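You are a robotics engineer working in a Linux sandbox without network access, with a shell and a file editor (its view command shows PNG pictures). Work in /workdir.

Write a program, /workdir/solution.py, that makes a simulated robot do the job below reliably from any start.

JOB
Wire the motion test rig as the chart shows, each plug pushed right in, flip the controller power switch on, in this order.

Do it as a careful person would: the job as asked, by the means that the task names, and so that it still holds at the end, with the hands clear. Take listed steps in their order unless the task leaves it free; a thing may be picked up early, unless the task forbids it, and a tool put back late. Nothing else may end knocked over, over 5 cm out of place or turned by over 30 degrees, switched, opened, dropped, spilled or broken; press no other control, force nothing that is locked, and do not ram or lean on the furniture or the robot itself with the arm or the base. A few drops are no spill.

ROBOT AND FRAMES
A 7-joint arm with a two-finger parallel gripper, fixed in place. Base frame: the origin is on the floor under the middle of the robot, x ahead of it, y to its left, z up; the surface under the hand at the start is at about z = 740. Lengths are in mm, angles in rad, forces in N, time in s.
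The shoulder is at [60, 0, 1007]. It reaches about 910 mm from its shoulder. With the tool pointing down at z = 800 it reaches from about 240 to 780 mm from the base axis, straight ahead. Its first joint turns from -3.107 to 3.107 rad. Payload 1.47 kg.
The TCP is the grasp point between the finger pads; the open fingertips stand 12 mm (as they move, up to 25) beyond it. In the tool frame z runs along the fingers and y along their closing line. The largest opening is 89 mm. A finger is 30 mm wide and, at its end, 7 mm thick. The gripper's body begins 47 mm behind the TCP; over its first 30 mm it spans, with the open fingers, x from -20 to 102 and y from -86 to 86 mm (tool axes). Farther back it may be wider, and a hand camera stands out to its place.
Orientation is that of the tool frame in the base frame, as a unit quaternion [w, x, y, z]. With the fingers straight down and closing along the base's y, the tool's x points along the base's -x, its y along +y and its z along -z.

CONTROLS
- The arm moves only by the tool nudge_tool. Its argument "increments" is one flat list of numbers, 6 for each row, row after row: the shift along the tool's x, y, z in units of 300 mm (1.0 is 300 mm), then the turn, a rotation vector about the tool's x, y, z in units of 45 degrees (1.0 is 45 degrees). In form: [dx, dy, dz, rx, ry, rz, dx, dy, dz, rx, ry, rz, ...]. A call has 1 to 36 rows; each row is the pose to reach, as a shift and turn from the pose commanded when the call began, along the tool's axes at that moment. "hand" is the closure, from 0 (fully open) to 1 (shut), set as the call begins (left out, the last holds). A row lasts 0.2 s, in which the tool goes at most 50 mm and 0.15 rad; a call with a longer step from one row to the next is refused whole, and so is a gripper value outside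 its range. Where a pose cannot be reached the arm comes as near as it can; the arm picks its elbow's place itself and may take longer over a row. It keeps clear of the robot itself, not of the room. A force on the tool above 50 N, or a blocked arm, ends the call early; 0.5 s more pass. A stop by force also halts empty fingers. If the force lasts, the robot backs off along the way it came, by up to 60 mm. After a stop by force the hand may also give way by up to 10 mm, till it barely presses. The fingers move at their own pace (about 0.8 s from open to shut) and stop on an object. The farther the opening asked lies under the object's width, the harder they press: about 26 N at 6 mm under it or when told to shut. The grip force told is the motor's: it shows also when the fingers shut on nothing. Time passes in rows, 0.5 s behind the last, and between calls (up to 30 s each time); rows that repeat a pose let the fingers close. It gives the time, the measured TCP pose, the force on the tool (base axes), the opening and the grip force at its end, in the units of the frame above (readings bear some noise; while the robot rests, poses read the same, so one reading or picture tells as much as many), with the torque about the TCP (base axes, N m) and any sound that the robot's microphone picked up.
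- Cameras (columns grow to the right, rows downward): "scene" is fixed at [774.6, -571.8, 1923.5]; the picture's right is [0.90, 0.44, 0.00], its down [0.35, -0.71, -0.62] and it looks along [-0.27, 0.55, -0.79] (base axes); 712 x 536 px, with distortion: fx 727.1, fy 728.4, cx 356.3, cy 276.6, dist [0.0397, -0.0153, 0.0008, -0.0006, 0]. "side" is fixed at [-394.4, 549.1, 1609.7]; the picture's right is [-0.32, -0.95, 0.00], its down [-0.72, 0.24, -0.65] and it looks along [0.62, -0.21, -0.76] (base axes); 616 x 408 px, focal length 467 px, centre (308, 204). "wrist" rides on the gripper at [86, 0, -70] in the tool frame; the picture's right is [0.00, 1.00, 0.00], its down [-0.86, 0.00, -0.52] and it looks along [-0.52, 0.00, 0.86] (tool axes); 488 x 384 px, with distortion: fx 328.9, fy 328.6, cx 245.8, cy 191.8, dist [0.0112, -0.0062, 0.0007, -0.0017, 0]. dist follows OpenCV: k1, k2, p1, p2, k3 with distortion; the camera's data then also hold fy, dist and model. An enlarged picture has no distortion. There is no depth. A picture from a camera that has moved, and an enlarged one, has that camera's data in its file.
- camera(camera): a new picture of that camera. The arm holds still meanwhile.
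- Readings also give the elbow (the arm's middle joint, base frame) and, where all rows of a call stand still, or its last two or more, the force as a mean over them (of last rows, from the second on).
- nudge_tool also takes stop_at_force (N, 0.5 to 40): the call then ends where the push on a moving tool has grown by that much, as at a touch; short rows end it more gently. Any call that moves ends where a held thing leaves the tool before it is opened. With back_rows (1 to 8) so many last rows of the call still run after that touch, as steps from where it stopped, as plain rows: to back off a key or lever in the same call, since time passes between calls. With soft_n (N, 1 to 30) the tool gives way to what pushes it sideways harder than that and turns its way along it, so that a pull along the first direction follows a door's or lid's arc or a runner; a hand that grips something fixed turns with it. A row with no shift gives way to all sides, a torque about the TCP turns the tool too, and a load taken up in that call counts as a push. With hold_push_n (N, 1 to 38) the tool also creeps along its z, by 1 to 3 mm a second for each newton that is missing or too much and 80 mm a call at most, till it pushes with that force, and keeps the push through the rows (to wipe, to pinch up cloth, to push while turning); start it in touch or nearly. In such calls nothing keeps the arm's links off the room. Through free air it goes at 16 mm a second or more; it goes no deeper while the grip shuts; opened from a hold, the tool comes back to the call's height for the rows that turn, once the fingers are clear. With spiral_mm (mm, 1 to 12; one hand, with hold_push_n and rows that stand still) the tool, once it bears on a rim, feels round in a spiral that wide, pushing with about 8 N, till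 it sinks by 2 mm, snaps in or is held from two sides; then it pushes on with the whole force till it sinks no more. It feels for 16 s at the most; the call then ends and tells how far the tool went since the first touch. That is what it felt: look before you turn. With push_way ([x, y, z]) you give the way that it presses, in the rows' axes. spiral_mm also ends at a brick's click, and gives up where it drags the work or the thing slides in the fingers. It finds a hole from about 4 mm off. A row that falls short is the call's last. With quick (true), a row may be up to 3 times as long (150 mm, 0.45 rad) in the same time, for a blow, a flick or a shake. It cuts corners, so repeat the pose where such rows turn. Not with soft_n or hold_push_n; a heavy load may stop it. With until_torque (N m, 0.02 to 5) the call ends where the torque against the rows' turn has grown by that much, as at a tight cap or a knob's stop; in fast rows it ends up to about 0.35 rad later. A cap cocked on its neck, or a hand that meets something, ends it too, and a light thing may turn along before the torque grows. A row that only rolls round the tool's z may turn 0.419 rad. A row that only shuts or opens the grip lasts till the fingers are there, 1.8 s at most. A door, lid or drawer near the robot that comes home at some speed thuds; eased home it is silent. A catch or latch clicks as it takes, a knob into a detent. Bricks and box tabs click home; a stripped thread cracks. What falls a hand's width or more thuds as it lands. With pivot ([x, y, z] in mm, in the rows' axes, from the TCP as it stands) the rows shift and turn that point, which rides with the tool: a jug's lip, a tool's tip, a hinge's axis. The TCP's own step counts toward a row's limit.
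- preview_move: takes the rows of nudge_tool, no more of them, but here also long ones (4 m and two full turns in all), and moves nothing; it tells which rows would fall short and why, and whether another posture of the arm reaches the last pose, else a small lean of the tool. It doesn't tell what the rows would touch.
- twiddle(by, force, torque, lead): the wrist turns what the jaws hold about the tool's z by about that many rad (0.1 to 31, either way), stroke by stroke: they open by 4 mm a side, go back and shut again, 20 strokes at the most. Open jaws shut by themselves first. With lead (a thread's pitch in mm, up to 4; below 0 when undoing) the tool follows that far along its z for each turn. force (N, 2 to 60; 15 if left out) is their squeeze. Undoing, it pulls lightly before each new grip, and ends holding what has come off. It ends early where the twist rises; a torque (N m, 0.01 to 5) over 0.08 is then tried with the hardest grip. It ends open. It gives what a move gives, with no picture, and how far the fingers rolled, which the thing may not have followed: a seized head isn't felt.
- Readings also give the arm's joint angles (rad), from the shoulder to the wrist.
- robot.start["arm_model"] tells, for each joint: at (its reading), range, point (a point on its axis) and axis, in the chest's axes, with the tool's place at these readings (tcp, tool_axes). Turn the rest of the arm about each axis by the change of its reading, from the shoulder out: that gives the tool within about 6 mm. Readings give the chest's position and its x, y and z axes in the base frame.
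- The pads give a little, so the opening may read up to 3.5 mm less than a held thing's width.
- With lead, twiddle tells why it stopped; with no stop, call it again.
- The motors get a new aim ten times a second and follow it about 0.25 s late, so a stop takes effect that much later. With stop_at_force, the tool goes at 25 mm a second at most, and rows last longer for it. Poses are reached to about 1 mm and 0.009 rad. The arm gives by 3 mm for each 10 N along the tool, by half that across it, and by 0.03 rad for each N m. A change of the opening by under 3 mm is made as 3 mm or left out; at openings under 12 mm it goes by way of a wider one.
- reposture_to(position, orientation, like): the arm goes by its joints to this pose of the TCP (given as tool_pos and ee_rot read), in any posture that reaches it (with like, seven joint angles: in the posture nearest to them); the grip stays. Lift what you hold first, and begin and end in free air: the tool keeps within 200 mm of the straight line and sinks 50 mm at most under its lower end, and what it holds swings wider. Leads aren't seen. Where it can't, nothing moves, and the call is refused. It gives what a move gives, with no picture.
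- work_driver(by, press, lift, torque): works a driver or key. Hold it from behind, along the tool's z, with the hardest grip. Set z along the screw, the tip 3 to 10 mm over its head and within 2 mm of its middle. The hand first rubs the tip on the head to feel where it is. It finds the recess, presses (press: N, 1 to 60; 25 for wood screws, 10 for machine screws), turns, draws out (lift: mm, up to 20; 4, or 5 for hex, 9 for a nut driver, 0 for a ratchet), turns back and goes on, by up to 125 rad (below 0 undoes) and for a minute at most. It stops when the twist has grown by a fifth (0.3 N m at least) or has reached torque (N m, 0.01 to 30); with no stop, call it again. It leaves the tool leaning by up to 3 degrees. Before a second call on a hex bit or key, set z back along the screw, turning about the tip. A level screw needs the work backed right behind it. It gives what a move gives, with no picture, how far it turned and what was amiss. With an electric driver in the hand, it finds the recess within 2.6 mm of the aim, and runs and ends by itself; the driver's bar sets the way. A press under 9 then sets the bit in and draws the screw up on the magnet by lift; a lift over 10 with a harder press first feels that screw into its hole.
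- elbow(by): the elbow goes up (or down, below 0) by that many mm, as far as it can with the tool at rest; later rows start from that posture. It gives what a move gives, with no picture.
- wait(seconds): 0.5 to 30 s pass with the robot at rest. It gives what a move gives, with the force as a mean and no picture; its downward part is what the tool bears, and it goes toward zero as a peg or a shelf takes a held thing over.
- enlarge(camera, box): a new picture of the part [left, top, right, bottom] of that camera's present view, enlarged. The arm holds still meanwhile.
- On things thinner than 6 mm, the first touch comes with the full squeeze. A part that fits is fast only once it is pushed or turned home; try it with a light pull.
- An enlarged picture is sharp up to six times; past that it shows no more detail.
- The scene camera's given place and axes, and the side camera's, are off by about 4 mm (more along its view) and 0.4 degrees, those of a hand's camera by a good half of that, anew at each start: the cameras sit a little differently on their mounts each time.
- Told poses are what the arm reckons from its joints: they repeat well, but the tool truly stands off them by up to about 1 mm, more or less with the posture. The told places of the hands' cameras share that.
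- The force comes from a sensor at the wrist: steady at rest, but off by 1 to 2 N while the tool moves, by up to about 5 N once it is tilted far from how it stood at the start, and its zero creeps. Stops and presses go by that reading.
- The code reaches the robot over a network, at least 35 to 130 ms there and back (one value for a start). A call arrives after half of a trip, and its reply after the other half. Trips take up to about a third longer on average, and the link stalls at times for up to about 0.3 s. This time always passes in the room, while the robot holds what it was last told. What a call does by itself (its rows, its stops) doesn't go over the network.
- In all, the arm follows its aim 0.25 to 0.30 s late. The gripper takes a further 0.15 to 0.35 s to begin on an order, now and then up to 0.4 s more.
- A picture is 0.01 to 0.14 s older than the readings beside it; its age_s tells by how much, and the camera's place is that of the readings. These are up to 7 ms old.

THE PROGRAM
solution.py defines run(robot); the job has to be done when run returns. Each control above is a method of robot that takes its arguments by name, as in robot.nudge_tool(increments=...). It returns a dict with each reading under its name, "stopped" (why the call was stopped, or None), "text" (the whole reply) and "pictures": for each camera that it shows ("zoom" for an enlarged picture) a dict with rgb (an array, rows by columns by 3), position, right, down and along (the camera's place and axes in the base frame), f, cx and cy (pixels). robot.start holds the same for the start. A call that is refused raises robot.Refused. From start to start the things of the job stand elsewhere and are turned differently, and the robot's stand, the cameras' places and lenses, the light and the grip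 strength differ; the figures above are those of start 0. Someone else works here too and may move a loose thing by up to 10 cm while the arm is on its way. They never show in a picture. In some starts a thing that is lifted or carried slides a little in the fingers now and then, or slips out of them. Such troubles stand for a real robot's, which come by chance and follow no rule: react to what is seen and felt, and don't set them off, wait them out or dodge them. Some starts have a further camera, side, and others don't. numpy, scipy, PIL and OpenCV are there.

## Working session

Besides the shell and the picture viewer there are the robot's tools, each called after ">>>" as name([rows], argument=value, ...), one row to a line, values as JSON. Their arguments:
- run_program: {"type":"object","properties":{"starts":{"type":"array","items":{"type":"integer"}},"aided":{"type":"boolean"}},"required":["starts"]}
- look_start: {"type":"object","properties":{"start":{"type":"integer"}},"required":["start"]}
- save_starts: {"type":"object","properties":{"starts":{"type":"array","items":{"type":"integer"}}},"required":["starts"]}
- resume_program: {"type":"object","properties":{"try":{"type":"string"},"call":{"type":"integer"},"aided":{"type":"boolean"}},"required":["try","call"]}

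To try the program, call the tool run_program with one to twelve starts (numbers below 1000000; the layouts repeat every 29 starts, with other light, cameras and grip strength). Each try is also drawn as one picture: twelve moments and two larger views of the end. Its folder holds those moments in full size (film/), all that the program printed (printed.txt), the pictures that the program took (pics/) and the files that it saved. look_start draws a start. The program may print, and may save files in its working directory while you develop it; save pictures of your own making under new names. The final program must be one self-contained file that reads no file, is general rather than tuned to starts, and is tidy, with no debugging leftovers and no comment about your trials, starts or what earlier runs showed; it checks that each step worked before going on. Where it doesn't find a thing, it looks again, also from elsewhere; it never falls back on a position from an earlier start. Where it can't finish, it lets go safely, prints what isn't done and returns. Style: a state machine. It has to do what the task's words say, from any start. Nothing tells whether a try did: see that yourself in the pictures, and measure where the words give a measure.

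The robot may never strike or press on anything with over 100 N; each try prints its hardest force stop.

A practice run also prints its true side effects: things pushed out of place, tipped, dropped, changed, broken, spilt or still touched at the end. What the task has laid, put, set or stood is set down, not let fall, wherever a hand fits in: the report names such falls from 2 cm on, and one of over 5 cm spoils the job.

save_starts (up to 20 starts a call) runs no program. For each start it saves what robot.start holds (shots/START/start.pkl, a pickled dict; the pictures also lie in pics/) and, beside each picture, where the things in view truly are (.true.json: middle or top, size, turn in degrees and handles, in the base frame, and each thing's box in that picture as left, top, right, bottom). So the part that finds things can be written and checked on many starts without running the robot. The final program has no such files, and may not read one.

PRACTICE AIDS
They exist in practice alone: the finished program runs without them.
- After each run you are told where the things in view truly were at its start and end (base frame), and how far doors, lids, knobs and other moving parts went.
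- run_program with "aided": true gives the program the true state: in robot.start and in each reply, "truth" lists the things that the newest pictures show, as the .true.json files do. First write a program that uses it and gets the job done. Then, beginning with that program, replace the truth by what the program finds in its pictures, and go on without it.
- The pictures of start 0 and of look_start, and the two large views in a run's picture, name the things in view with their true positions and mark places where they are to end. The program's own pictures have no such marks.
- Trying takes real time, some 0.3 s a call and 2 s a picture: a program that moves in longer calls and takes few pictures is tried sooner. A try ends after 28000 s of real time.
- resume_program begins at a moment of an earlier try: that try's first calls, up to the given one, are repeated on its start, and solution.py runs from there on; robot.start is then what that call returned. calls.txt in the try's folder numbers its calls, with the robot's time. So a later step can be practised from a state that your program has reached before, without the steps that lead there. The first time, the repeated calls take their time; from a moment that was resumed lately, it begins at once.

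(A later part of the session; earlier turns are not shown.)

```bash
cd /workdir; cat src/50_plugs.py src/60_table.py
```

```text
# ------------------------------------------------------------------- plugs

@dataclass
class Plug:
    """A plug lying on the table."""
    colour: str
    face: np.ndarray
    heading: float
    score: float = 1.0

    @property
    def middle(self):
        return self.face - level(self.heading) * PLUG_LENGTH / 2

    def local(self, points):
        return (points - self.face) @ turn(UP, self.heading)


@functools.lru_cache(maxsize=None)
def plug_corners(colour):
    """The corners of what shows in the plug's colour: a square tip hides the
    lower front, and white shows only where the light falls."""
    half = np.array([PLUG_LENGTH, PLUG_WIDTH[colour], PLUG_HEIGHT]) / 2
    return np.array([(half - PLUG_CHAMFER * (1 - keep)) * (x, y, z) - [half[0], 0, 0]
                     for x, y, z in itertools.product((-1, 1), repeat=3) for keep in np.eye(3)
                     if z > 0 or not (colour == "white" or (colour in SQUARE_TIPPED and x > 0 and keep[0]))])


def plug_outline(view, colour, face, axes, count=40):
    """Points of the body that make its outline in this picture, their pixels,
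    and the outward normals there."""
    corners = face + plug_corners(colour) @ axes.T
    px = view.project(corners)
    ring = ConvexHull(px).vertices
    ring = np.r_[ring, ring[0]]
    sides = np.diff(px[ring], axis=0)
    lengths = np.linalg.norm(sides, axis=1)
    run = np.r_[0, np.cumsum(lengths)]
    at = (np.arange(count) + 0.5) / count * run[-1]
    points = np.column_stack([np.interp(at, run, corners[ring, k]) for k in range(3)])
    normals = (sides[:, ::-1] * [1, -1] / lengths[:, None])[np.searchsorted(run, at) - 1]
    return points, view.project(points), normals


def values_at(image, px):
    px = np.asarray(px, np.float32)
    flat = px.reshape(-1, px.shape[-2], 2)
    return cv2.remap(image, flat[..., 0], flat[..., 1], cv2.INTER_LINEAR).reshape(px.shape[:-1] + image.shape[2:])


def plug_likeness(view, mask, bare, colour, face, axes, shifts):
    """How well the colour mask shows a plug with no cord at its tip and a sleeve,
    not bare table, behind it; for each shift in pixels."""
    points, px, normals = plug_outline(view, colour, face, axes)
    scale = view.focal[0] / ((face - view.origin) @ view.axes[2])
    local = (points - face) @ axes
    clear = (local[:, 0] > 4 - PLUG_LENGTH) | (np.abs(local[:, 1]) > 6)

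    def mean(pixels, image=mask):
        return values_at(image, pixels + shifts[:, None]).mean(1)

    def on_axis(*xs, ys=(-1.8, 0, 1.8)):
        return view.project(face + np.array([(x, y, 0) for x in xs for y in ys]) @ axes.T)

    body = np.minimum(mean(px - 2.2 * scale * normals), mean(on_axis(-6, -12, -18)))
    around = mean((px + 2.6 * scale * normals)[clear])
    rear = -PLUG_LENGTH - SLEEVE_LENGTH
    return (body - around + 0.4 * (mean(on_axis(rear + 3, rear, rear - 2)) - mean(on_axis(6, 9, 12, 17)))
            - 0.6 * mean(on_axis(rear + 5, rear + 3, ys=(-2.8, 2.8)), bare))


def fit_outline(view, mask, colour, face, heading):
    """Shift and turn the plug so that its outline meets the mask's edge."""
    for reach in (3.0, 1.5, 1.2):
        axes = turn(UP, heading)
        points, px, normals = plug_outline(view, colour, face, axes, 64)
        scale = view.focal[0] / ((face - view.origin) @ view.axes[2])
        offset, slope = strongest_rise(mask, px, -normals, max(reach * scale, 1.5))
        weight = np.clip(slope / max(np.percentile(slope, 70), 1e-3), 0, 1) ** 2
        middle = face - axes[:, 0] * PLUG_LENGTH / 2
        ways = [axes[:, 0], axes[:, 1], np.cross(UP, points - middle) / 10]
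        design = np.column_stack([((view.project(points + way) - px) * normals).sum(1)
                                  for way in ways] + [np.full(len(px), scale)]) / scale
        fit = least_squares(lambda x: np.r_[weight * (design @ x + offset / scale), 0.1 * x],
                            np.zeros(4), loss="cauchy", f_scale=0.4).x
        heading += fit[2] / 10
        face = middle + axes[:, :2] @ fit[:2] + level(heading) * PLUG_LENGTH / 2
    return face, heading


def plugs_in(view, maps, colour, hidden):
    """Plugs of this colour lying on the table, outside the hidden pixels."""
    mask, bare = (np.where(hidden, 0, maps[name]).astype(np.float32) for name in (colour, "table"))
    ground = view.on_level(view.size / 2, LYING_Z)
    scale = view.focal[0] / np.linalg.norm(ground - view.origin)
    thick = cv2.GaussianBlur(mask, (0, 0), 4.5 * scale)
    peaks = np.argwhere((thick > 0.45) & (thick == cv2.dilate(thick, np.ones((int(8 * scale) * 2 + 1,) * 2))))
    ring = np.array([r * level(a) for r in (26, 34) for a in np.arange(0, 6.28, 0.3)])
    found = []
    for row, column in sorted(peaks, key=lambda p: -thick[p[0], p[1]])[:12]:
        middle = view.on_level([column, row], LYING_Z)
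        around = (middle + ring)[view.shows(middle + ring)]
        if len(around) < 20 or values_at(maps["table"], view.project(around)).mean() < 0.25:
            continue
        step = view.focal[0] / ((middle - view.origin) @ view.axes[2])
        shifts = np.array(list(itertools.product(np.arange(-6, 6.1, 1.5) * step, repeat=2)))
        headings = np.arange(0, 2 * np.pi, np.pi / 16)
        scores = np.array([plug_likeness(view, mask, bare, colour, middle + level(h) * PLUG_LENGTH / 2,
                                         turn(UP, h), shifts) for h in headings])
        h, s = np.unravel_index(scores.argmax(), scores.shape)
        if scores[h, s] < 0.55:
            continue
        face = view.on_level([column, row] + shifts[s], LYING_Z) + level(headings[h]) * PLUG_LENGTH / 2
        face, heading = fit_outline(view, mask, colour, face, headings[h])
        score = plug_likeness(view, mask, bare, colour, face, turn(UP, heading), np.zeros((1, 2)))[0]
        if score > 0.6 and view.shows(face - np.outer([-3, 34], level(heading)), 2).all():
            found.append(Plug(colour, face, wrap(heading), score))
    return found


def distinct(plugs):
    kept = []
    for plug in sorted(plugs, key=lambda p: -p.score):
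        if all(np.linalg.norm(plug.middle - other.middle) > 13 for other in kept):
            kept.append(plug)
    return kept


def plug_edges(colour):
    """Points on those of the plug's edges that show from ahead and above,
    and the edges' directions."""
    c, top, lines = PLUG_CHAMFER, PLUG_HEIGHT / 2, []
    length, half_width, half_height = TIPS[colour]
    for s in (-1, 1):
        y, side, tip = s * (PLUG_WIDTH[colour] / 2 - c), s * PLUG_WIDTH[colour] / 2, s * half_width
        lines += [([-PLUG_LENGTH, 0, top - c], [-PLUG_LENGTH, y, top - c], 7), ([-c, 0, top], [-c, y, top], 6),
                  ([0, 0, top - c], [0, y, top - c], 6), ([c - PLUG_LENGTH, y, top], [-c, y, top], 12),
                  ([-c, y, top], [-c, side, top - c], 2), ([0, y, top - c], [-c, side, top - c], 2),
                  ([-c, side, top - c], [-c, side, c - top], 4)]
        if colour in SQUARE_TIPPED:
            end = length - 3
            lines += [([2, tip, half_height], [end, tip, half_height], 6),
                      ([end, 0, half_height], [end, tip, half_height], 6)]
        else:
            lines += [([0, y, c - top], [-c, side, c - top], 2), ([0, tip + s, c - top], [0, y, c - top], 3),
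                      ([length / 2, tip, 0], [length - 2, tip, 0], 5)]
    points = np.vstack([np.linspace(a, b, 2 * n + 1)[1::2] for a, b, n in lines])
    return points, np.vstack([np.tile(unit(np.subtract(b, a)), (n, 1)) for a, b, n in lines])


@dataclass
class Hold:
    """How a plug sits in the hand: its face in the tool frame, and the tool's
    pitch and roll that make it level."""
    face: np.ndarray
    pitch: float
    roll: float = 0.0

    def pose(self, face, heading):
        axes = tool_axes(heading, self.pitch, self.roll)
        return face - axes @ self.face, axes


def fit_held(view, colour, guess):
    """How the plug sits in the hand, searched around the guess, and how plainly
    its edges show there (0 to 1).  A plug that is gripped askew holds the jaws apart."""
    position, axes = view.tool
    points, along = plug_edges(colour)
    pivot = np.array([-PLUG_LENGTH / 2, 0, 0])
    middle = guess.face + pivot @ tool_axes(0, guess.pitch)
    ray = unit((middle - CAMERA_AT) * [1, 0, 1])
    ways = np.array([np.cross(ray, [0, 1, 0]), ray, [0, 1, 0]])
    shade = np.log(view.rgb.astype(np.float32) + 12)
    skew = (view.opening - PLUG_WIDTH[colour]) / 8

    def slopes(blur):
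        smooth = cv2.GaussianBlur(shade, (0, 0), blur)
        return np.dstack([np.gradient(smooth, axis=1), np.gradient(smooth, axis=0)]) * blur

    def merit(field_, shifts, pitch, roll):
        """The edges' contrast; the plug seldom moves along the line of sight without moving across it too."""
        rot = axes @ tool_axes(0, pitch, roll).T
        world = position + axes @ middle + (points - pivot) @ rot.T
        _, normals = pixel_normals(view, world, along @ rot.T, along @ rot.T)
        g = values_at(field_, view.project(world + (shifts @ ways @ axes.T)[:, None]))
        across = np.linalg.norm(g[..., :3] * normals[:, :1] + g[..., 3:] * normals[:, 1:], axis=-1)
        moved = 1.5 + np.abs(shifts[:, 0]) + 8 * abs(pitch - guess.pitch)
        return (across / (across + 0.05)).mean(1) - 0.012 * (shifts[:, 1] / moved) ** 2 - 0.003 * moved

    coarse, fine = slopes(2.5), slopes(1.3)
    shifts = np.array(list(itertools.product(np.arange(-9, 9, 0.33), (-6, -3, 0, 3, 6), np.arange(-2.4, 2.5, 0.4))))
    tilts = list(itertools.product(guess.pitch + np.arange(-0.6, 0.61, 0.04), (-skew, skew) if skew > 0.04 else (0.0,)))
    grid = np.array([merit(coarse, shifts, *tilt) for tilt in tilts])
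    fits = []
    for k in np.argsort(-grid.max(1))[:6]:
        start = np.r_[shifts[grid[k].argmax()], tilts[k]]
        simplex = np.vstack([start, start + np.diag([0.2, 1.0, 0.2, 0.02, 0.02])])
        fits.append(minimize(lambda x: -merit(fine, x[None, :3], *x[3:])[0], start, method="Nelder-Mead",
                             options={"initial_simplex": simplex, "xatol": 0.005, "fatol": 1e-4}))
    best = min(fits, key=lambda fit: fit.fun)
    return Hold(middle + best.x[:3] @ ways - pivot @ tool_axes(0, *best.x[3:]), *best.x[3:]), -best.fun



# ------------------------------------------------------------------- table

# The rig's solid parts: u from, u to, v from, v to, height over the table.
BLOCKS = np.array([
    (-260, 372, 0, 85, 67),                                  # housings
    (-116, -60, 3, 62, 82), (-180, -146, 10, 50, 82),        # fan, end stop
    (-245, -221, 14, 46, 122), (-10, 10, 12, 48, 90),        # probe, switch
    (231, 277, 7, 55, 108), (319, 365, 7, 55, 108),          # motors
    (245, 263, 20, 42, 126), (333, 351, 20, 42, 126),        # their shafts
    (-220, 380, 110, 400, 270),                              # chart
], float)
CORD_RADIUS = 2.5
CORD_Z = TABLE_Z + CORD_RADIUS
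CORD_DROP = ((32, 60, 90, 120, 145), TABLE_Z + np.array([38, 35, 24, 11, 2.5]))    # z by distance from a socket
TRACE_STEP = 6.0
PAD_HALF, PAD_THICKNESS, FINGER_REACH = 15.0, 7.0, 25.3


def corners_of(blocks):
    return (np.column_stack([blocks[:, 0], blocks[:, 2], np.full(len(blocks), TABLE_Z - 50)]),
            np.column_stack([blocks[:, 1], blocks[:, 3], TABLE_Z + blocks[:, 4]]))


def gap_to(blocks, points):
    """How far the nearest of the points stays from the blocks."""
    low, high = corners_of(blocks)
    return np.maximum(low - points[:, None], points[:, None] - high).max(-1).min()


@functools.lru_cache(maxsize=None)
def hand_points(opening):
    """Points on the outside of the hand, in the tool frame."""
    points = []
    for z in np.r_[np.arange(FINGER_REACH, -72, -4), 17]:
        outer = np.interp(-z, [-17.1, -17, 22, 37, 47], [PAD_THICKNESS, 14.5, 17, 37, 51])
        spread = np.interp(-z, [22, 47], [opening / 2, 7 + opening / 4])
        depth = PAD_HALF if z > -18 else 20
        points += [(x, s * (spread + y), z) for x in np.linspace(-depth, depth, 5)
                   for y in (0, outer / 2, outer) for s in (-1, 1)]
    points += [(s * x, y, z) for x, z in ((25, -48), (32, -62), (38, -76), (55, -86), (55, -120))
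               for y in np.linspace(-51, 51, 11) for s in (-1, 1)]
    points += [(x, y, -62) for x in np.linspace(38, 109, 9) for y in (-20, -7, 7, 20)]
    return np.array(points)


def hidden_in(view, rig, blocks):
    """The pixels in which the fingers or the blocks hide the table."""
    rays, origin = view.pixel_rays()[::2, ::2] @ rig.axes.T, rig.local(view.origin)
    hidden = np.zeros(rays.shape[:2], bool)
    for low, high in zip(*corners_of(blocks)):
        low[2] = TABLE_Z + (high[2] - TABLE_Z - 18) * (high[1] <= 0)    # plugs in sockets overhang
        ends = (np.array([low - 1, high + 1]) - origin)[:, None, None] / (rays + 1e-9)
        hidden |= np.maximum(ends.min(0).max(-1), 0) < ends.max(0).min(-1)
    hidden = cv2.resize(hidden.astype(np.uint8), tuple(map(int, view.size)), interpolation=cv2.INTER_NEAREST)
    position, axes = view.tool
    reach = np.interp(view.opening, [26, 49, 89], [FINGER_REACH, 23, 12.3])
    for s in (-1, 1):
        finger = np.array([(x, s * (view.opening / 2 + y), z) for x in (-PAD_HALF, PAD_HALF)
                           for y, z in ((0, reach), (8, reach), (15, reach - 8), (0, -30), (40, -30))])
        cv2.fillConvexPoly(hidden, cv2.convexHull(view.project(position + finger @ axes.T).astype(np.int32)), 1)
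    return hidden > 0


class Table:
    """The loose plugs and the cords, as some pictures show them."""

    def __init__(self, views, rig, filled, mirages=()):
        self.rig, self.filled = rig, list(filled)
        self.blocks = np.vstack([BLOCKS] + [(u - 8, u + 8, -PLUG_LENGTH - SLEEVE_LENGTH, 0, 46)
                                            for u in map(rig.u_of, filled)])
        seen = [(view, colour_maps(view), hidden_in(view, rig, self.blocks)) for view in views]
        self.plugs = distinct(
            plug for view, maps, hidden in seen for colour in CHART for plug in plugs_in(view, maps, colour, hidden)
            if plug.score > 0.95 or all(np.linalg.norm(plug.middle - place) > 15 for place in mirages))
        self.plugs = [plug for colour in CHART for plug in self.plugs_of(colour)[:len(self.open_sockets(colour))]]
        self.cords = {}
        for colour in CHART:
            points = np.vstack([self.cord_in(*picture, colour) for picture in seen])
            self.cords[colour] = points[np.unique(np.round(points[:, :2] / 2), axis=0, return_index=True)[1]]

    def cord_in(self, view, maps, hidden, colour):
        """Where this colour's pixels are: on the table, on the way down from a socket, or on a plug."""
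        near_table = cv2.blur(maps["table"], (2 * int(view.focal[0] / 40) + 1,) * 2) > 0.12
        pixels = np.argwhere((maps[colour] > 0.55) & near_table & ~hidden)[:, ::-1]
        rays = view.rays(pixels)

        def at(z):
            return view.origin + rays * (z - view.origin[2]) / np.minimum(rays[:, 2:], -1e-3)

        points, keep = at(CORD_Z), np.ones(len(rays), bool)
        for socket in set(dict(CHART[colour])).intersection(self.filled):
            hanging, mouth = at(CORD_Z), self.rig.sockets[socket]
            for _ in range(8):
                run = np.linalg.norm((hanging - mouth)[:, :2], axis=1, keepdims=True)
                hanging = (hanging + at(np.interp(run, *CORD_DROP))) / 2
            u, v, _ = self.rig.axes @ (hanging - mouth).T
            below = (abs(u) < -0.6 * v) & (hanging[:, 2] > points[:, 2])
            points[below] = hanging[below]
        for plug in self.plugs:
            length, half_width, half_height = TIPS[plug.colour]
            x, y, _ = plug.local(at(LYING_Z + half_height / 2)).T
            if plug.colour == colour:
                keep &= (abs(x + PLUG_LENGTH / 2) > PLUG_LENGTH / 2 + 8) | (abs(y) > 12)
            elif colour == "white":    # the metal tips look white too
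                keep &= (abs(x - length / 2) > length / 2 + 3) | (abs(y) > half_width + 2)
            on_top = at(CORD_Z + PLUG_HEIGHT)
            x, y, _ = plug.local(on_top).T
            across = (abs(x + PLUG_LENGTH / 2) < PLUG_LENGTH / 2) & (abs(y) < 6.5)
            points[across] = on_top[across]
        return points[keep]

    def fill_in(self, wider, view, without):
        """Add what a wider look has shown beyond this table's one picture."""
        self.plugs += [plug for plug in wider.plugs if plug is not without
                       and all(np.linalg.norm(plug.middle - other.middle) > 13 for other in self.plugs)]
        for colour, points in wider.cords.items():
            self.cords[colour] = np.vstack([self.cords[colour], points[~view.shows(points)]])

    def open_sockets(self, colour):
        """This lead's empty sockets, from right to left."""
        return [name for name, _ in sorted(CHART[colour], key=lambda end: end[1]) if name not in self.filled]

    def plugs_of(self, colour):
        return [plug for plug in self.plugs if plug.colour == colour]

    def touching(self, first, second):
        """Whether these two cords cross or lie against each other."""
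        a, b = (self.cords[colour][self.cords[colour][:, 2] < LYING_Z, :2] for colour in (first, second))
        return len(a) > 0 and len(b) > 0 and (distance_matrix(a, b) < 4).any(1).sum() >= 3

    def clearance(self, position, axes, opening, ignore=None):
        """How far the hand stays from the rig and from the plugs."""
        points = position + hand_points(opening) @ axes.T
        gaps = [gap_to(self.blocks, self.rig.local(points)) - 2]
        for plug in self.plugs:
            if plug is not ignore and np.linalg.norm(plug.middle - position) < 100:
                block = np.array([[-PLUG_LENGTH - SLEEVE_LENGTH, TIPS[plug.colour][0], -7.5, 7.5, PLUG_HEIGHT]])
                gaps.append(gap_to(block, plug.local(points) + LYING_Z * UP))
        return min(gaps)

    def cords_at(self, frame, along, across, skip=None, raised=False):
        """The area of cord on both sides of a frame's axis, within these ranges."""
        count = 0
        for colour, points in self.cords.items():
            if colour != skip:
                x, y, z = frame.local(points).T
                count += ((x > along[0]) & (x < along[1]) & (abs(y) > across[0]) & (abs(y) < across[1])
                          & ((z > 2) | (not raised))).sum()
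        return 4 * count

    def trace(self, plug):
        """Places along the plug's cord to its far end, each heading toward the plug."""
        points = self.cords[plug.colour][:, :2]
        points = points[(distance_matrix(points, points) < 6).sum(1) >= 8]
        start = plug.face - level(plug.heading) * (PLUG_LENGTH + SLEEVE_LENGTH) if plug.score > 0.9 else plug.middle
        nodes = np.vstack([start[:2], points])
        gaps = distance_matrix(nodes, nodes)
        effort, before = dijkstra(np.where(gaps < 40, gaps * (1 + gaps / 12), 0), indices=0, return_predecessors=True)
        path = [np.argmax(np.where(np.isfinite(effort), effort, 0))]
        while path[0]:
            path.insert(0, before[path[0]])
        run = np.r_[0, np.cumsum(gaps[path[:-1], path[1:]])]
        line = np.column_stack([np.interp(np.arange(0, run[-1], TRACE_STEP), run, nodes[path, k]) for k in (0, 1)])
        places = []
        for behind, here, beyond in zip(line, line[2:], line[4:]):
            near = points[np.linalg.norm(points - here, axis=1) < 6]
            places.append(Plug(plug.colour, at_height(near.mean(0) if len(near) else here, LYING_Z),
                               np.arctan2(*(behind - beyond)[::-1]), float(len(near) > 0)))
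        return places


def gap_at_socket(view, rig, socket):
    """How far the plug stands out of this socket, or None if it is not there."""
    colour, mouth, axes = SOCKET_COLOUR[socket], rig.sockets[socket], turn(UP, rig.heading)
    mask = np.where(hidden_in(view, rig, BLOCKS[:1]), 0, colour_maps(view)[colour]).astype(np.float32)
    x, y = np.meshgrid(np.arange(-48, -6, 0.25), np.arange(-14, 14.1, 0.25))
    top = view.sample(mask, mouth + np.stack([x, y, np.full_like(x, PLUG_HEIGHT / 2 - PLUG_CHAMFER)], -1) @ axes.T)
    body = 0.25 * (top > 0.5).sum(0) > 10.5    # wider than the sleeve
    steps = np.cumsum(body[::-1] - 0.5)[::-1]
    if steps.max() < 4:
        return None
    return -x[0, steps.argmax()] - PLUG_LENGTH
```

```bash
cd /workdir; cat src/70_plan.py; cat dev/mk.sh dev/trace.py dev/res.py dev/sum.sh
```

```text
# ---------------------------------------------------------------- planning

CARRY_Z = SOCKET_Z + 13.0
CARRY_V = -85.0
CORD_SPAN = 320.0    # how far a cord reaches without strain
SLIDES = (30, 50, 75, 100, 130)
FINGERTIPS = (-PAD_HALF - 2, PAD_HALF + 2), (-1, PAD_THICKNESS + 2)    # the room that they need, shut
PITCHES = (0.0, 0.12, 0.22, 0.34)
WAYS_TO_GRASP = (    # opening, setback, lift, cost
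    (26, 5, 1.8, 0.0), (21, 5, 1.8, 0.3), (21, 11, 1.8, 0.9), (21, -7, 1.8, 0.6),
    (24, 5, 6.0, 1.5), (21, 11, 6.0, 2.4), (21, -7, 6.0, 1.8))


@dataclass
class Grasp:
    """How the hand comes down on a plug or a cord."""
    target: Plug
    pitch: float
    roll: float
    opening: float
    setback: float    # of the pads behind the plug's face
    lift: float       # of the fingertips over the table
    cost: float = 0.0

    @property
    def axes(self):
        return tool_axes(self.target.heading, self.pitch, self.roll)

    @property
    def upward(self):
        return turn(level(self.target.heading), self.roll) @ UP

    @property
    def position(self):
        axes, outer = self.axes, self.opening / 2 + PAD_THICKNESS
        position = self.target.face - level(self.target.heading) * self.setback - axes @ [PAD_HALF, 0, FINGER_REACH]
        lowest = position[2] + min(axes[2] @ [-PAD_HALF, y, FINGER_REACH] for y in (-outer, outer))
        return position + self.upward * (TABLE_Z + self.lift - lowest) / self.upward[2]


def hold_of(grasp, position):
    return Hold((grasp.target.face - position) @ grasp.axes * [1, 0, 1], grasp.pitch)


def can_insert(kin, rig, socket, hold, margin=0.0):
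    position, axes = hold.pose(rig.sockets[socket] + margin * level(rig.heading), rig.heading)
    return (gap_to(BLOCKS, rig.local(position + hand_points(14) @ axes.T)) > 0.3
            and kin.posture(position + 5 * level(rig.heading), axes) is not None)


def cords_in_way(table, grasp):
    """The area of cord that the fingers would land on, pinch or shut in."""
    plug, half = grasp.target, PLUG_WIDTH[grasp.target.colour] / 2
    along, outer = (-grasp.setback - 2 * PAD_HALF - 1, -grasp.setback + 1), grasp.opening / 2 + PAD_THICKNESS + 1
    raised = (table.cords_at(plug, along, (-1, half + 2), raised=True)
              + table.cords_at(plug, along, (half + 2, outer - 3), raised=True) / 3)
    if grasp.lift > 2 * CORD_RADIUS:
        return raised
    return (raised + table.cords_at(plug, along, (half + 1, half + 9), plug.colour)
            + table.cords_at(plug, along, (half + 9, outer)))


def fits(kin, table, grasp, ignore=None):
    return (table.clearance(grasp.position, grasp.axes, grasp.opening, ignore) > 1
            and kin.posture(grasp.position, grasp.axes) is not None)


def plan_grasp(kin, table, plug, socket, boldness=0, max_roll=0.45):
    """The best way to take this plug, or None; the bolder, the more cord may be in the way.
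    A grasp that cannot go on to the socket costs more, as the plug has to be laid down again."""
    away = -np.sign(np.sin(plug.heading - table.rig.heading))
    rolls = [away * roll for roll in (0.0, 0.1, -0.1, 0.2, -0.2, 0.28, 0.36, 0.44) if roll <= max_roll]
    grasps = []
    for pitch, (opening, setback, lift, cost) in itertools.product(PITCHES, WAYS_TO_GRASP):
        upright = Grasp(plug, pitch, 0.0, opening, setback, lift)
        direct = can_insert(kin, table.rig, socket, hold_of(upright, upright.position), margin=2.5)
        cords = cords_in_way(table, upright)
        if cords <= 20 + 50 * boldness:
            cost += 2 * pitch + 2.5 * (not direct) + max(cords - 20, 0) / 25
            grasps += [Grasp(plug, pitch, roll, max(opening, 21 + 5 * abs(roll)), setback, lift - abs(roll),
                             cost + 4 * abs(roll))
                       for roll in rolls if pitch + abs(roll) < (0.23 if lift > 2 * CORD_RADIUS else 0.63)]
    return next((grasp for grasp in sorted(grasps, key=lambda g: g.cost) if fits(kin, table, grasp, plug)), None)


def awkwardness(kin, table, spot, plug):
    """How bad a place on the table is for this plug."""
    u, v, _ = table.rig.local(spot.middle)
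    others = [np.linalg.norm(other.middle - spot.middle) for other in table.plugs if other is not plug]
    return (min(table.cords_at(spot, (-45, 15), (-1, 28), plug.colour), 150)
            + 0.5 * min(table.cords_at(spot, (-60, 30), (-1, 42), plug.colour), 100)
            + 3 * max(0, v + 105) + 5 * max(0, -225 - v) + 4 * max(0, 60 - min(others, default=60))
            + 3 * max(0, np.linalg.norm((spot.middle - kin.shoulder)[:2]) - 640))


def overstretch(table, socket, point, length):
    """By how much a point is too far from the lead's plugged-in end for this length of cord."""
    if other_end(socket) not in table.filled:
        return 0.0
    anchor = table.rig.sockets[other_end(socket)] - 45 * level(table.rig.heading)
    return max(0.0, np.linalg.norm((point - anchor)[:2]) - length)


def presses_on_plug(table, plug):
    """Ways to bear on the plug's top with the shut fingertips."""
    for quarter in range(4):
        long, wide = (PAD_HALF, PAD_THICKNESS)[::-1 if quarter % 2 else 1]
        ends = [s * (long + reach) for s in (-1, 1) for reach in (-3, 1, 4)]
        for x, y in itertools.product([0] + ends, (0, wide - 2, 2 - wide)):
            spot = Plug(plug.colour, plug.middle + turn(UP, plug.heading) @ [x, y, 0],
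                        plug.heading + quarter * np.pi / 2)
            if table.cords_at(spot, *FINGERTIPS, raised=True) <= 12:
                cost = 4 * max(0, abs(x) - long + 10) + 2 * abs(y)
                yield Grasp(spot, 0.0, 0.0, 0, -PAD_HALF, PLUG_HEIGHT - 3, cost), 0


def presses_on_cord(table, plug):
    """Ways to bear on the plug's cord, each with the length from there to the plug."""
    for count, place in list(enumerate(table.trace(plug)))[2:40:2]:
        span = 32 + count * TRACE_STEP
        for aside, half_turn in itertools.product((0, 4, -4), (0, np.pi)):
            spot = Plug(plug.colour, place.face + aside * level(place.heading + np.pi / 2), place.heading + half_turn)
            if place.score and table.cords_at(spot, *FINGERTIPS, raised=True) <= 12:
                cost = 60 + 0.3 * span + 5 * abs(aside) + 2 * table.cords_at(spot, *FINGERTIPS, plug.colour)
                yield Grasp(spot, 0.0, 0.0, 0, -PAD_HALF, 1.5, cost), span


def slid(plug, press, span, shift):
    """Where the plug comes to lie, or None if its cord would only be straightened."""
    if not span:
        return Plug(plug.colour, plug.face + shift, plug.heading)
    goal = press.target.face + shift
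    trail = plug.middle - goal
    if np.linalg.norm(trail) < span + 15:
        return None
    return Plug(plug.colour, goal + (span + PLUG_LENGTH / 2) * unit(trail), np.arctan2(trail[1], trail[0]))


def plan_slide(kin, table, plug, socket, earlier):
    """Where to bear on the plug or its cord and by how much to slide it, in
    another way than the earlier ones; or None."""
    presses, options = [], []
    for kind, count in ((presses_on_plug, 6 if plug.score > 0.8 else 0), (presses_on_cord, 24)):
        ranked = sorted(kind(table, plug), key=lambda p: p[0].cost + 3 * abs(kin.spin(plug.face, p[0].axes)))
        presses += itertools.islice((p for p in ranked if fits(kin, table, p[0], None if p[1] else plug)), count)
    for (press, span), heading, length in itertools.product(presses, np.arange(0, 6.28, np.pi / 8), SLIDES):
        shift = length * level(heading)
        after, goal = slid(plug, press, span, shift), press.target.face + shift
        if after is None or not -262 < table.rig.local(goal)[1] < -70:
            continue
        track = np.array([plug.middle, after.middle])
        bumped = sum(distance_to_path(other.middle, track) < min(26, np.linalg.norm(other.middle - plug.middle) - 1)
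                     for other in table.plugs if other is not plug)
        swept = table.cords_at(Plug(plug.colour, press.target.face, heading), (0, length + 15), (-1, 16), plug.colour)
        repeated = sum(np.linalg.norm(old.position - press.position) < 20 and unit(way) @ unit(shift) > 0.6
                       for old, way in earlier)
        options.append((press.cost + 0.5 * length + 0.4 * swept + 150 * (bumped + repeated)
                        + awkwardness(kin, table, after, plug)
                        + 10 * overstretch(table, socket, goal, CORD_SPAN - 40 - span), press, shift))
    for _, press, shift in sorted(options, key=lambda option: option[0]):
        track = press.position + 3 * UP + np.outer(np.linspace(0, 1, 7), shift)
        if (all(table.clearance(point, press.axes, 0, plug) > 1 for point in track)
                and kin.posture(track[-1], press.axes) is not None):
            return press, shift
    return None


def free_spot(kin, table, plug, hold, socket):
    """Where on the table the held plug can be laid down and taken again easily."""
    rig, best, best_cost = table.rig, plug, np.inf
    u = rig.local(plug.face)[0]
    for du, v in itertools.product(range(-120, 121, 20), range(-220, -90, 15)):
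        spot = Plug(plug.colour, rig.world([u + du, v, LYING_Z]), plug.heading)
        cost = (awkwardness(kin, table, spot, plug) + 0.5 * np.linalg.norm(spot.face - plug.face)
                + 0.2 * np.linalg.norm(spot.face - rig.sockets[socket])
                + 10 * overstretch(table, socket, spot.face, CORD_SPAN - 30))
        if cost < best_cost:
            pose = hold.pose(spot.face, spot.heading)
            if table.clearance(*pose, 26, plug) > 1 and kin.posture(*pose) is not None:
                best, best_cost = spot, cost
    return best


def other_end(socket):
    return next(name for name, _ in CHART[SOCKET_COLOUR[socket]] if name != socket)


def pairings(table):
    """Loose plugs with the sockets they should go to: a lead's left end to its
    left socket, so that the cord does not cross itself.  A plug that was not
    seen is looked for where its cord ends."""
    rig, pairs = table.rig, []
    for colour in CHART:
        sockets, plugs = table.open_sockets(colour), table.plugs_of(colour)
        known = plugs or [Plug(colour, rig.sockets[name], rig.heading)
                          for name, _ in CHART[colour] if name not in sockets]
        if known and len(plugs) < len(sockets):
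            plugs += [Plug(colour, end.face - 30 * level(end.heading), end.heading + np.pi, 0.0)
                      for end in table.trace(known[0])[-1:]]
        pairs += zip(sorted(plugs, key=lambda plug: rig.local(plug.middle)[0]), sockets)
    return pairs


def distance_to_path(point, path):
    a, run = path[:-1], np.diff(path, axis=0)
    k = np.clip(((point - a) * run).sum(1) / ((run ** 2).sum(1) + 1e-9), 0, 1)
    return np.linalg.norm(a + k[:, None] * run - point, axis=1).min()


def crosses(first, second):
    def side(a, b, c):
        return (b[0] - a[0]) * (c[1] - a[1]) > (b[1] - a[1]) * (c[0] - a[0])

    return any(side(a, b, c) != side(a, b, d) and side(c, d, a) != side(c, d, b)
               for a, b in zip(first, first[1:]) for c, d in zip(second, second[1:]))


class Forecast:
    """A rough idea, in u and v, of how the cords will come to lie: for finding
    the order in which the leads hamper each other least."""

    def __init__(self, table, pairs):
        self.rig, self.filled = table.rig, frozenset(table.filled)
        self.lying = {name: self.rig.local(plug.middle)[:2] for plug, name in pairs}
        self.tangles = [set(pair) for pair in itertools.combinations(CHART, 2) if table.touching(*pair)]
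        self.hampers, self.least = functools.cache(self.hampers), functools.cache(self.least)

    def anchor(self, socket):
        """Where a socket's cord comes down to the table."""
        return np.array([self.rig.u_of(socket), -100.0])

    def place(self, socket, anchored):
        """Where this socket's plug lies; plugging in its other end may draw it along."""
        place, anchor = self.lying[socket], self.anchor(other_end(socket))
        if not anchored or other_end(socket) in self.filled:
            return place
        return anchor + unit(place - anchor) * min(np.linalg.norm(place - anchor), CORD_SPAN - 40)

    def cord(self, colour, done):
        """A lead's path, with these of its sockets filled."""
        if len(done) == 2:
            b, a = sorted(map(self.rig.u_of, done))
            return np.array([(a, 0), (a - 10, -80), (a - 30, -145), (a - 60, -155), (b + 10, -115), (b, -60), (b, 0)])
        return np.array([point for name in done for point in (self.anchor(name) * [1, 0], self.anchor(name))]
                        + [self.place(name, bool(done)) for name, _ in CHART[colour]
                           if name in self.lying and name not in done])

    def hampers(self, socket, anchored, colour, done):
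        """How much a lead with these sockets filled hampers taking a plug to its socket."""
        own, far, place = SOCKET_COLOUR[socket], other_end(socket), self.place(socket, anchored)
        drawn = [self.lying[far], self.place(far, True)] if far in self.lying and not anchored else []
        in_way = np.interp(place[1], [-125, -90, -60], [0, 3, 8]) * sum(
            np.exp(-((place[0] - self.rig.u_of(name)) / 42) ** 4) for name in done)
        if colour == own and drawn:
            slack = max(0, 230 - np.linalg.norm(drawn[1] - self.anchor(socket)))
            return np.linalg.norm(drawn[1] - drawn[0]) / 250 + slack / np.interp(drawn[1][1], [-110, -60], [100, 33])
        goal = self.anchor(socket) * [1, 0.7]
        if {own, colour} in self.tangles and len(done) < 2:    # a long way drags the loose lead along
            in_way += max(0, np.linalg.norm(place - goal) - 200) / 60
            if drawn:
                in_way += np.linalg.norm(drawn[1] - drawn[0]) / 150
        if colour == own or not done:
            return in_way
        other = self.cord(colour, done)
        covers = 2.5 * np.exp(-(distance_to_path(place, other[1:]) / 25) ** 2) if len(other) > 2 else 0.0
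        cords = self.cord(own, self.filled & {far}), self.cord(own, [far] * anchored)
        hooks = any(crosses(other, cord) for cord in cords) and crosses(other, [place, goal])
        drag = distance_to_path(goal, other)
        return (in_way + covers + 2 * crosses(other, drawn)
                + (5 + drag / 25 if hooks else 0.3) * (len(done) == 1) + (1 + drag / 70) * (hooks and len(done) == 2))

    def cost(self, socket, filled):
        """The hindrance now and later if this socket is filled next."""
        return self.least(filled | {socket}) + sum(
            self.hampers(socket, other_end(socket) in filled, colour, filled.intersection(dict(ends)))
            for colour, ends in CHART.items())

    def least(self, filled):
        return min((self.cost(socket, filled) for socket in self.lying if socket not in filled), default=0.0)
#!/bin/bash
cd /workdir; cat src/*.py | sed 's/^        print(f"{self.plug.colour} plug is in.*$//' > solution.py; cat dev/trace.py >> solution.py; python3 -m py_compile solution.py


# ---- development tracing
import pickle, traceback
_LOG=[]; _DATA=[]; _N=[0]
def _p(*a):
    s=' '.join(str(x) for x in a); _LOG.append(s)
def _r(x,n=1): return np.round(np.asarray(x,float),n).tolist()
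class _Spy:
    def __init__(s,robot): s._r=robot; s.start=robot.start; s.Refused=robot.Refused
    def __getattr__(s,name):
        f=getattr(s._r,name)
        def g(**k):
            _N[0]+=1; r=f(**k)
            if name in('nudge_tool','reposture_to'):
                heard=[l for l in r['text'].split('\n') if 'heard' in l or 'first touch' in l]
                if r['stopped'] or heard: _p('     #%d'%_N[0],'STOP' if r['stopped'] else '',(r['stopped'] or '')[:70],' '.join(heard)[:200],'F',_r(r['ft_force']),'z',r['tool_pos'][2],'w',r['gripper_width'])
            if 'out of reach' in r['text'] and name=='nudge_tool': _p('     #%d'%_N[0],'SHORT',r['text'].split('out of reach')[1].split('\n')[0][34:160])
            if 'truth' in r: _Spy.truth=r['truth']
            return r
        return g
_Spy.truth=None
_fit=fit_held
def fit_held(view,colour,g):
    r=_fit(view,colour,g); _DATA.append(('held',_N[0],dict(view.__dict__),colour,g.face,g.pitch))
    _p('     held #%d'%_N[0],_r(g.face),'d',_r(r[0].face-g.face),'roll',round(r[0].roll,2),'pitch',round(g.pitch,2),'d',round(r[0].pitch-g.pitch,3),'q',round(r[1],2),'w',view.opening); return r
_ti=Table.__init__
def _tinit(s,views,rig,filled,*a):
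    _ti(s,views,rig,filled,*a); _DATA.append(('table',_N[0],[dict(v.__dict__) for v in views],dict(rig.__dict__),list(filled),_Spy.truth))
    _p('     table #%d'%_N[0],' '.join('%s(%d,%d,%d|%.2f)'%(p.colour[0],*rig.local(p.middle)[:2],np.degrees(wrap(p.heading-rig.heading)),p.score) for p in sorted(s.plugs,key=lambda p:p.colour)))
Table.__init__=_tinit
_ph=Arm.press
def _push(s,way,force,rows,**k):
    j=_Spy.job; g=j.gap() if j.hold else 0; n=s.snaps; _ph(s,way,force,rows,**k); P,R=s.measured()
    if j.hold: _p('     push',force,'spiral' if 'spiral_mm' in k else 'soft','from',_r(g),s.snaps>n,'face-socket',_r(j.rig.axes@(P+R@j.hold.face-j.rig.sockets[j.socket])),'F',_r(j.rig.axes@s.force),'w',s.opening,'tilt',_r(rotvec(R@tool_axes(j.rig.heading,j.hold.pitch).T)@j.rig.axes.T,3))
Arm.press=_push
_gs=gap_at_socket
def gap_at_socket(view,rig,socket):
    r=_gs(view,rig,socket); _DATA.append(('gap',_N[0],dict(view.__dict__),dict(rig.__dict__),socket)); _p('     gap #%d'%_N[0],socket,r); return r
_ps=plan_slide
def plan_slide(kin,table,plug,socket,*a):
    r=_ps(kin,table,plug,socket,*a); _p('     slideplan',r and (_r(table.rig.local(plug.middle)[:2],0),'plug' if r[0].lift>5 else 'cord',_r(table.rig.local(r[0].target.face)[:2],0),'by',_r((table.rig.axes@r[1])[:2],0))); return r
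_de=Job.descend
def _desc(s,g):
    r=_de(s,g)
    if not r: _p('     descend failed, off',_r(s.arm.position-g.position),'joints',_r(s.arm.joints,2))
    return r
Job.descend=_desc
def _make(spy):
    job=Job(spy); return job,job.find_rig
def _snap(job,tag,view=None):
    _DATA.append(('pic',_N[0]+(view is None),dict((view or job.arm.look()).__dict__))); _p('     pic #%d'%_N[0],tag)
def run(robot):
    job,state=_make(_Spy(robot)); names=[]; _Spy.job=job
    try:
        while state is not None:
            n=state.__name__; x=''; names.append(n)
            if n=='aim': x=(job.plug.colour,job.socket,round(float(job.plug.score),2))
            if n=='grip': g=job.grasp; x=dict(p=g.pitch,r=round(float(g.roll),2),o=g.opening,s=g.setback,l=g.lift,c=round(float(g.cost),1))
            if n=='lift': x=job.arm.opening
            if n in('check_hold','slide'): x=(_r(job.arm.joints[:3]),job.arm.opening)
            _p('#%d %.0fs'%(_N[0],job.arm.reply['time']),n,x)
            state=state()
    except Exception:
        _p(traceback.format_exc()); print(traceback.format_exc()[-600:])
    open('log.txt','w').write('\n'.join(_LOG)+'\n'); pickle.dump(_DATA,open('data.pkl','wb'))
    C=Counter(names); print(int(job.arm.reply['time']),{k:C[k] for k in C if k in('survey','tug','lay_aside','let_go','insert','slide','reseat')},dict(job.failures))
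# usage: res.py RUN CALL [experiment.py] -> solution.py that resumes at a survey table's call
import sys; sys.path.insert(0,'/workdir/dev')
from lib import *; import subprocess,base64
run,call=sys.argv[1],int(sys.argv[2]); L=runlog(run)
e=[e for e in L if e[0]=='table' and e[1]<=call][-1]; v=V(e[2][0])
s=int(run.split('start')[1]); st=pickle.load(open(f'/workdir/shots/{s%29}/start.pkl','rb'))
nom=S.View(st['pictures']['wrist']); P0,R0=S.pose_of(st); P,R=v.tool
mount=np.r_[(v.origin-P)@R-(nom.origin-P0)@R0, S.rotvec((v.axes@R).T@(nom.axes@R0))]
first=V([e for e in L if e[0]=='table'][0][2][0])
w={k:x for k,x in st['pictures']['wrist'].items() if k!='rgb'}; w.update(f=first.focal[0],fy=first.focal[1],cx=first.centre[0],cy=first.centre[1],dist=first.dist.tolist())
base={k:st[k] for k in('arm_model','chest position','chest axes','tool_pos','ee_rot')}
blob=base64.b64encode(pickle.dumps((base,w,tuple(first.size),e[3],e[4],mount))).decode()
print('mount',mount.round(4),'filled',e[4])
subprocess.run('/workdir/dev/mk.sh')
open('/workdir/solution.py','a').write(f'''
import base64
def _make(spy):
    base,w,size,rig,filled,mount=pickle.loads(base64.b64decode("{blob}")); now=spy.start
    w['rgb']=np.zeros((size[1],size[0],3),np.uint8); spy.start=dict(now,**base); spy.start['pictures']={{'wrist':w}}
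    job=Job(spy); job.arm.reply=spy._r.wait(seconds=0.5); job.arm.resync(); job.arm.mount=mount
    job.rig=Rig(rig['origin'],rig['heading'],rig['sockets']); job.filled=filled; _N[0]={call}+1
    return job,_first(job)
def _first(job): return job.survey
'''+(open(sys.argv[3]).read() if sys.argv[3:] else ''))
#!/bin/bash
# sum.sh RUN... -> one line per pick
for d in "$@"; do echo "== $d"; python3 - "$d" <<'P'
import sys,re,numpy as np
out=''
for l in open(f'/workdir/runs/{sys.argv[1]}/log.txt'):
    m=re.match(r"#(\d+) (\d+)s (\w+) ?(.*)",l)
    if m:
        n,t,s,x=m.groups()
        if s=='aim': x=eval(x); out+=f"\n#{n} {x[1].replace('controller ','')}"+('' if x[2]>1 else f'({x[2]})')
        elif s=='grip': g=eval(x); out+='' if g['c']<.5 else ' g(%s)'%','.join(f'{k}{float(v):g}' for k,v in g.items() if (k,v) not in(('p',0),('r',0),('s',5),('l',1.8),('o',26)))
        elif s=='lift': out+=f' w{x}'
        elif s in('tug','slide','lay_aside','let_go','reseat'): out+=f' #{n}:{s}'
        elif s in('inspect','flip_switch','finish'): out+=f'\n#{n} {t}s {s}'
    elif 'held #' in l:
        q=float(l.split()[-3]); d=float(l.split()[-5]); out+=(f' q{q}' if q<.62 else '')+(f' dp{d}' if abs(d)>.1 else '')
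    elif ' push 3' in l:
        m=re.search(r"push \d+ (\w+) from (\S+) (True|False) face-socket \[(.*?), (.*?),",l); out+=' '+('S' if m[1]=='spiral' else '')+m[2]+('ok' if m[3]=='True' else f'F[{m[4]},{m[5]}]')
    elif 'slideplan' in l or 'tugplan' in l: out+=' '+re.sub(r"\.0|[' ]",'',l.split('plan')[1].strip())
    elif 'SHORT' in l: out+=' short'
    elif 'passed its limit' in l: out+=' LIMIT'
    elif 'descend failed' in l: out+=' DF'
    elif ' gap #' in l: out+=' '+l.split()[-1]
    elif 'Error' in l: out+='\n'+l
print(re.sub(r'ok\n#\d+ ','ok | ',out.strip()))
P
done
```

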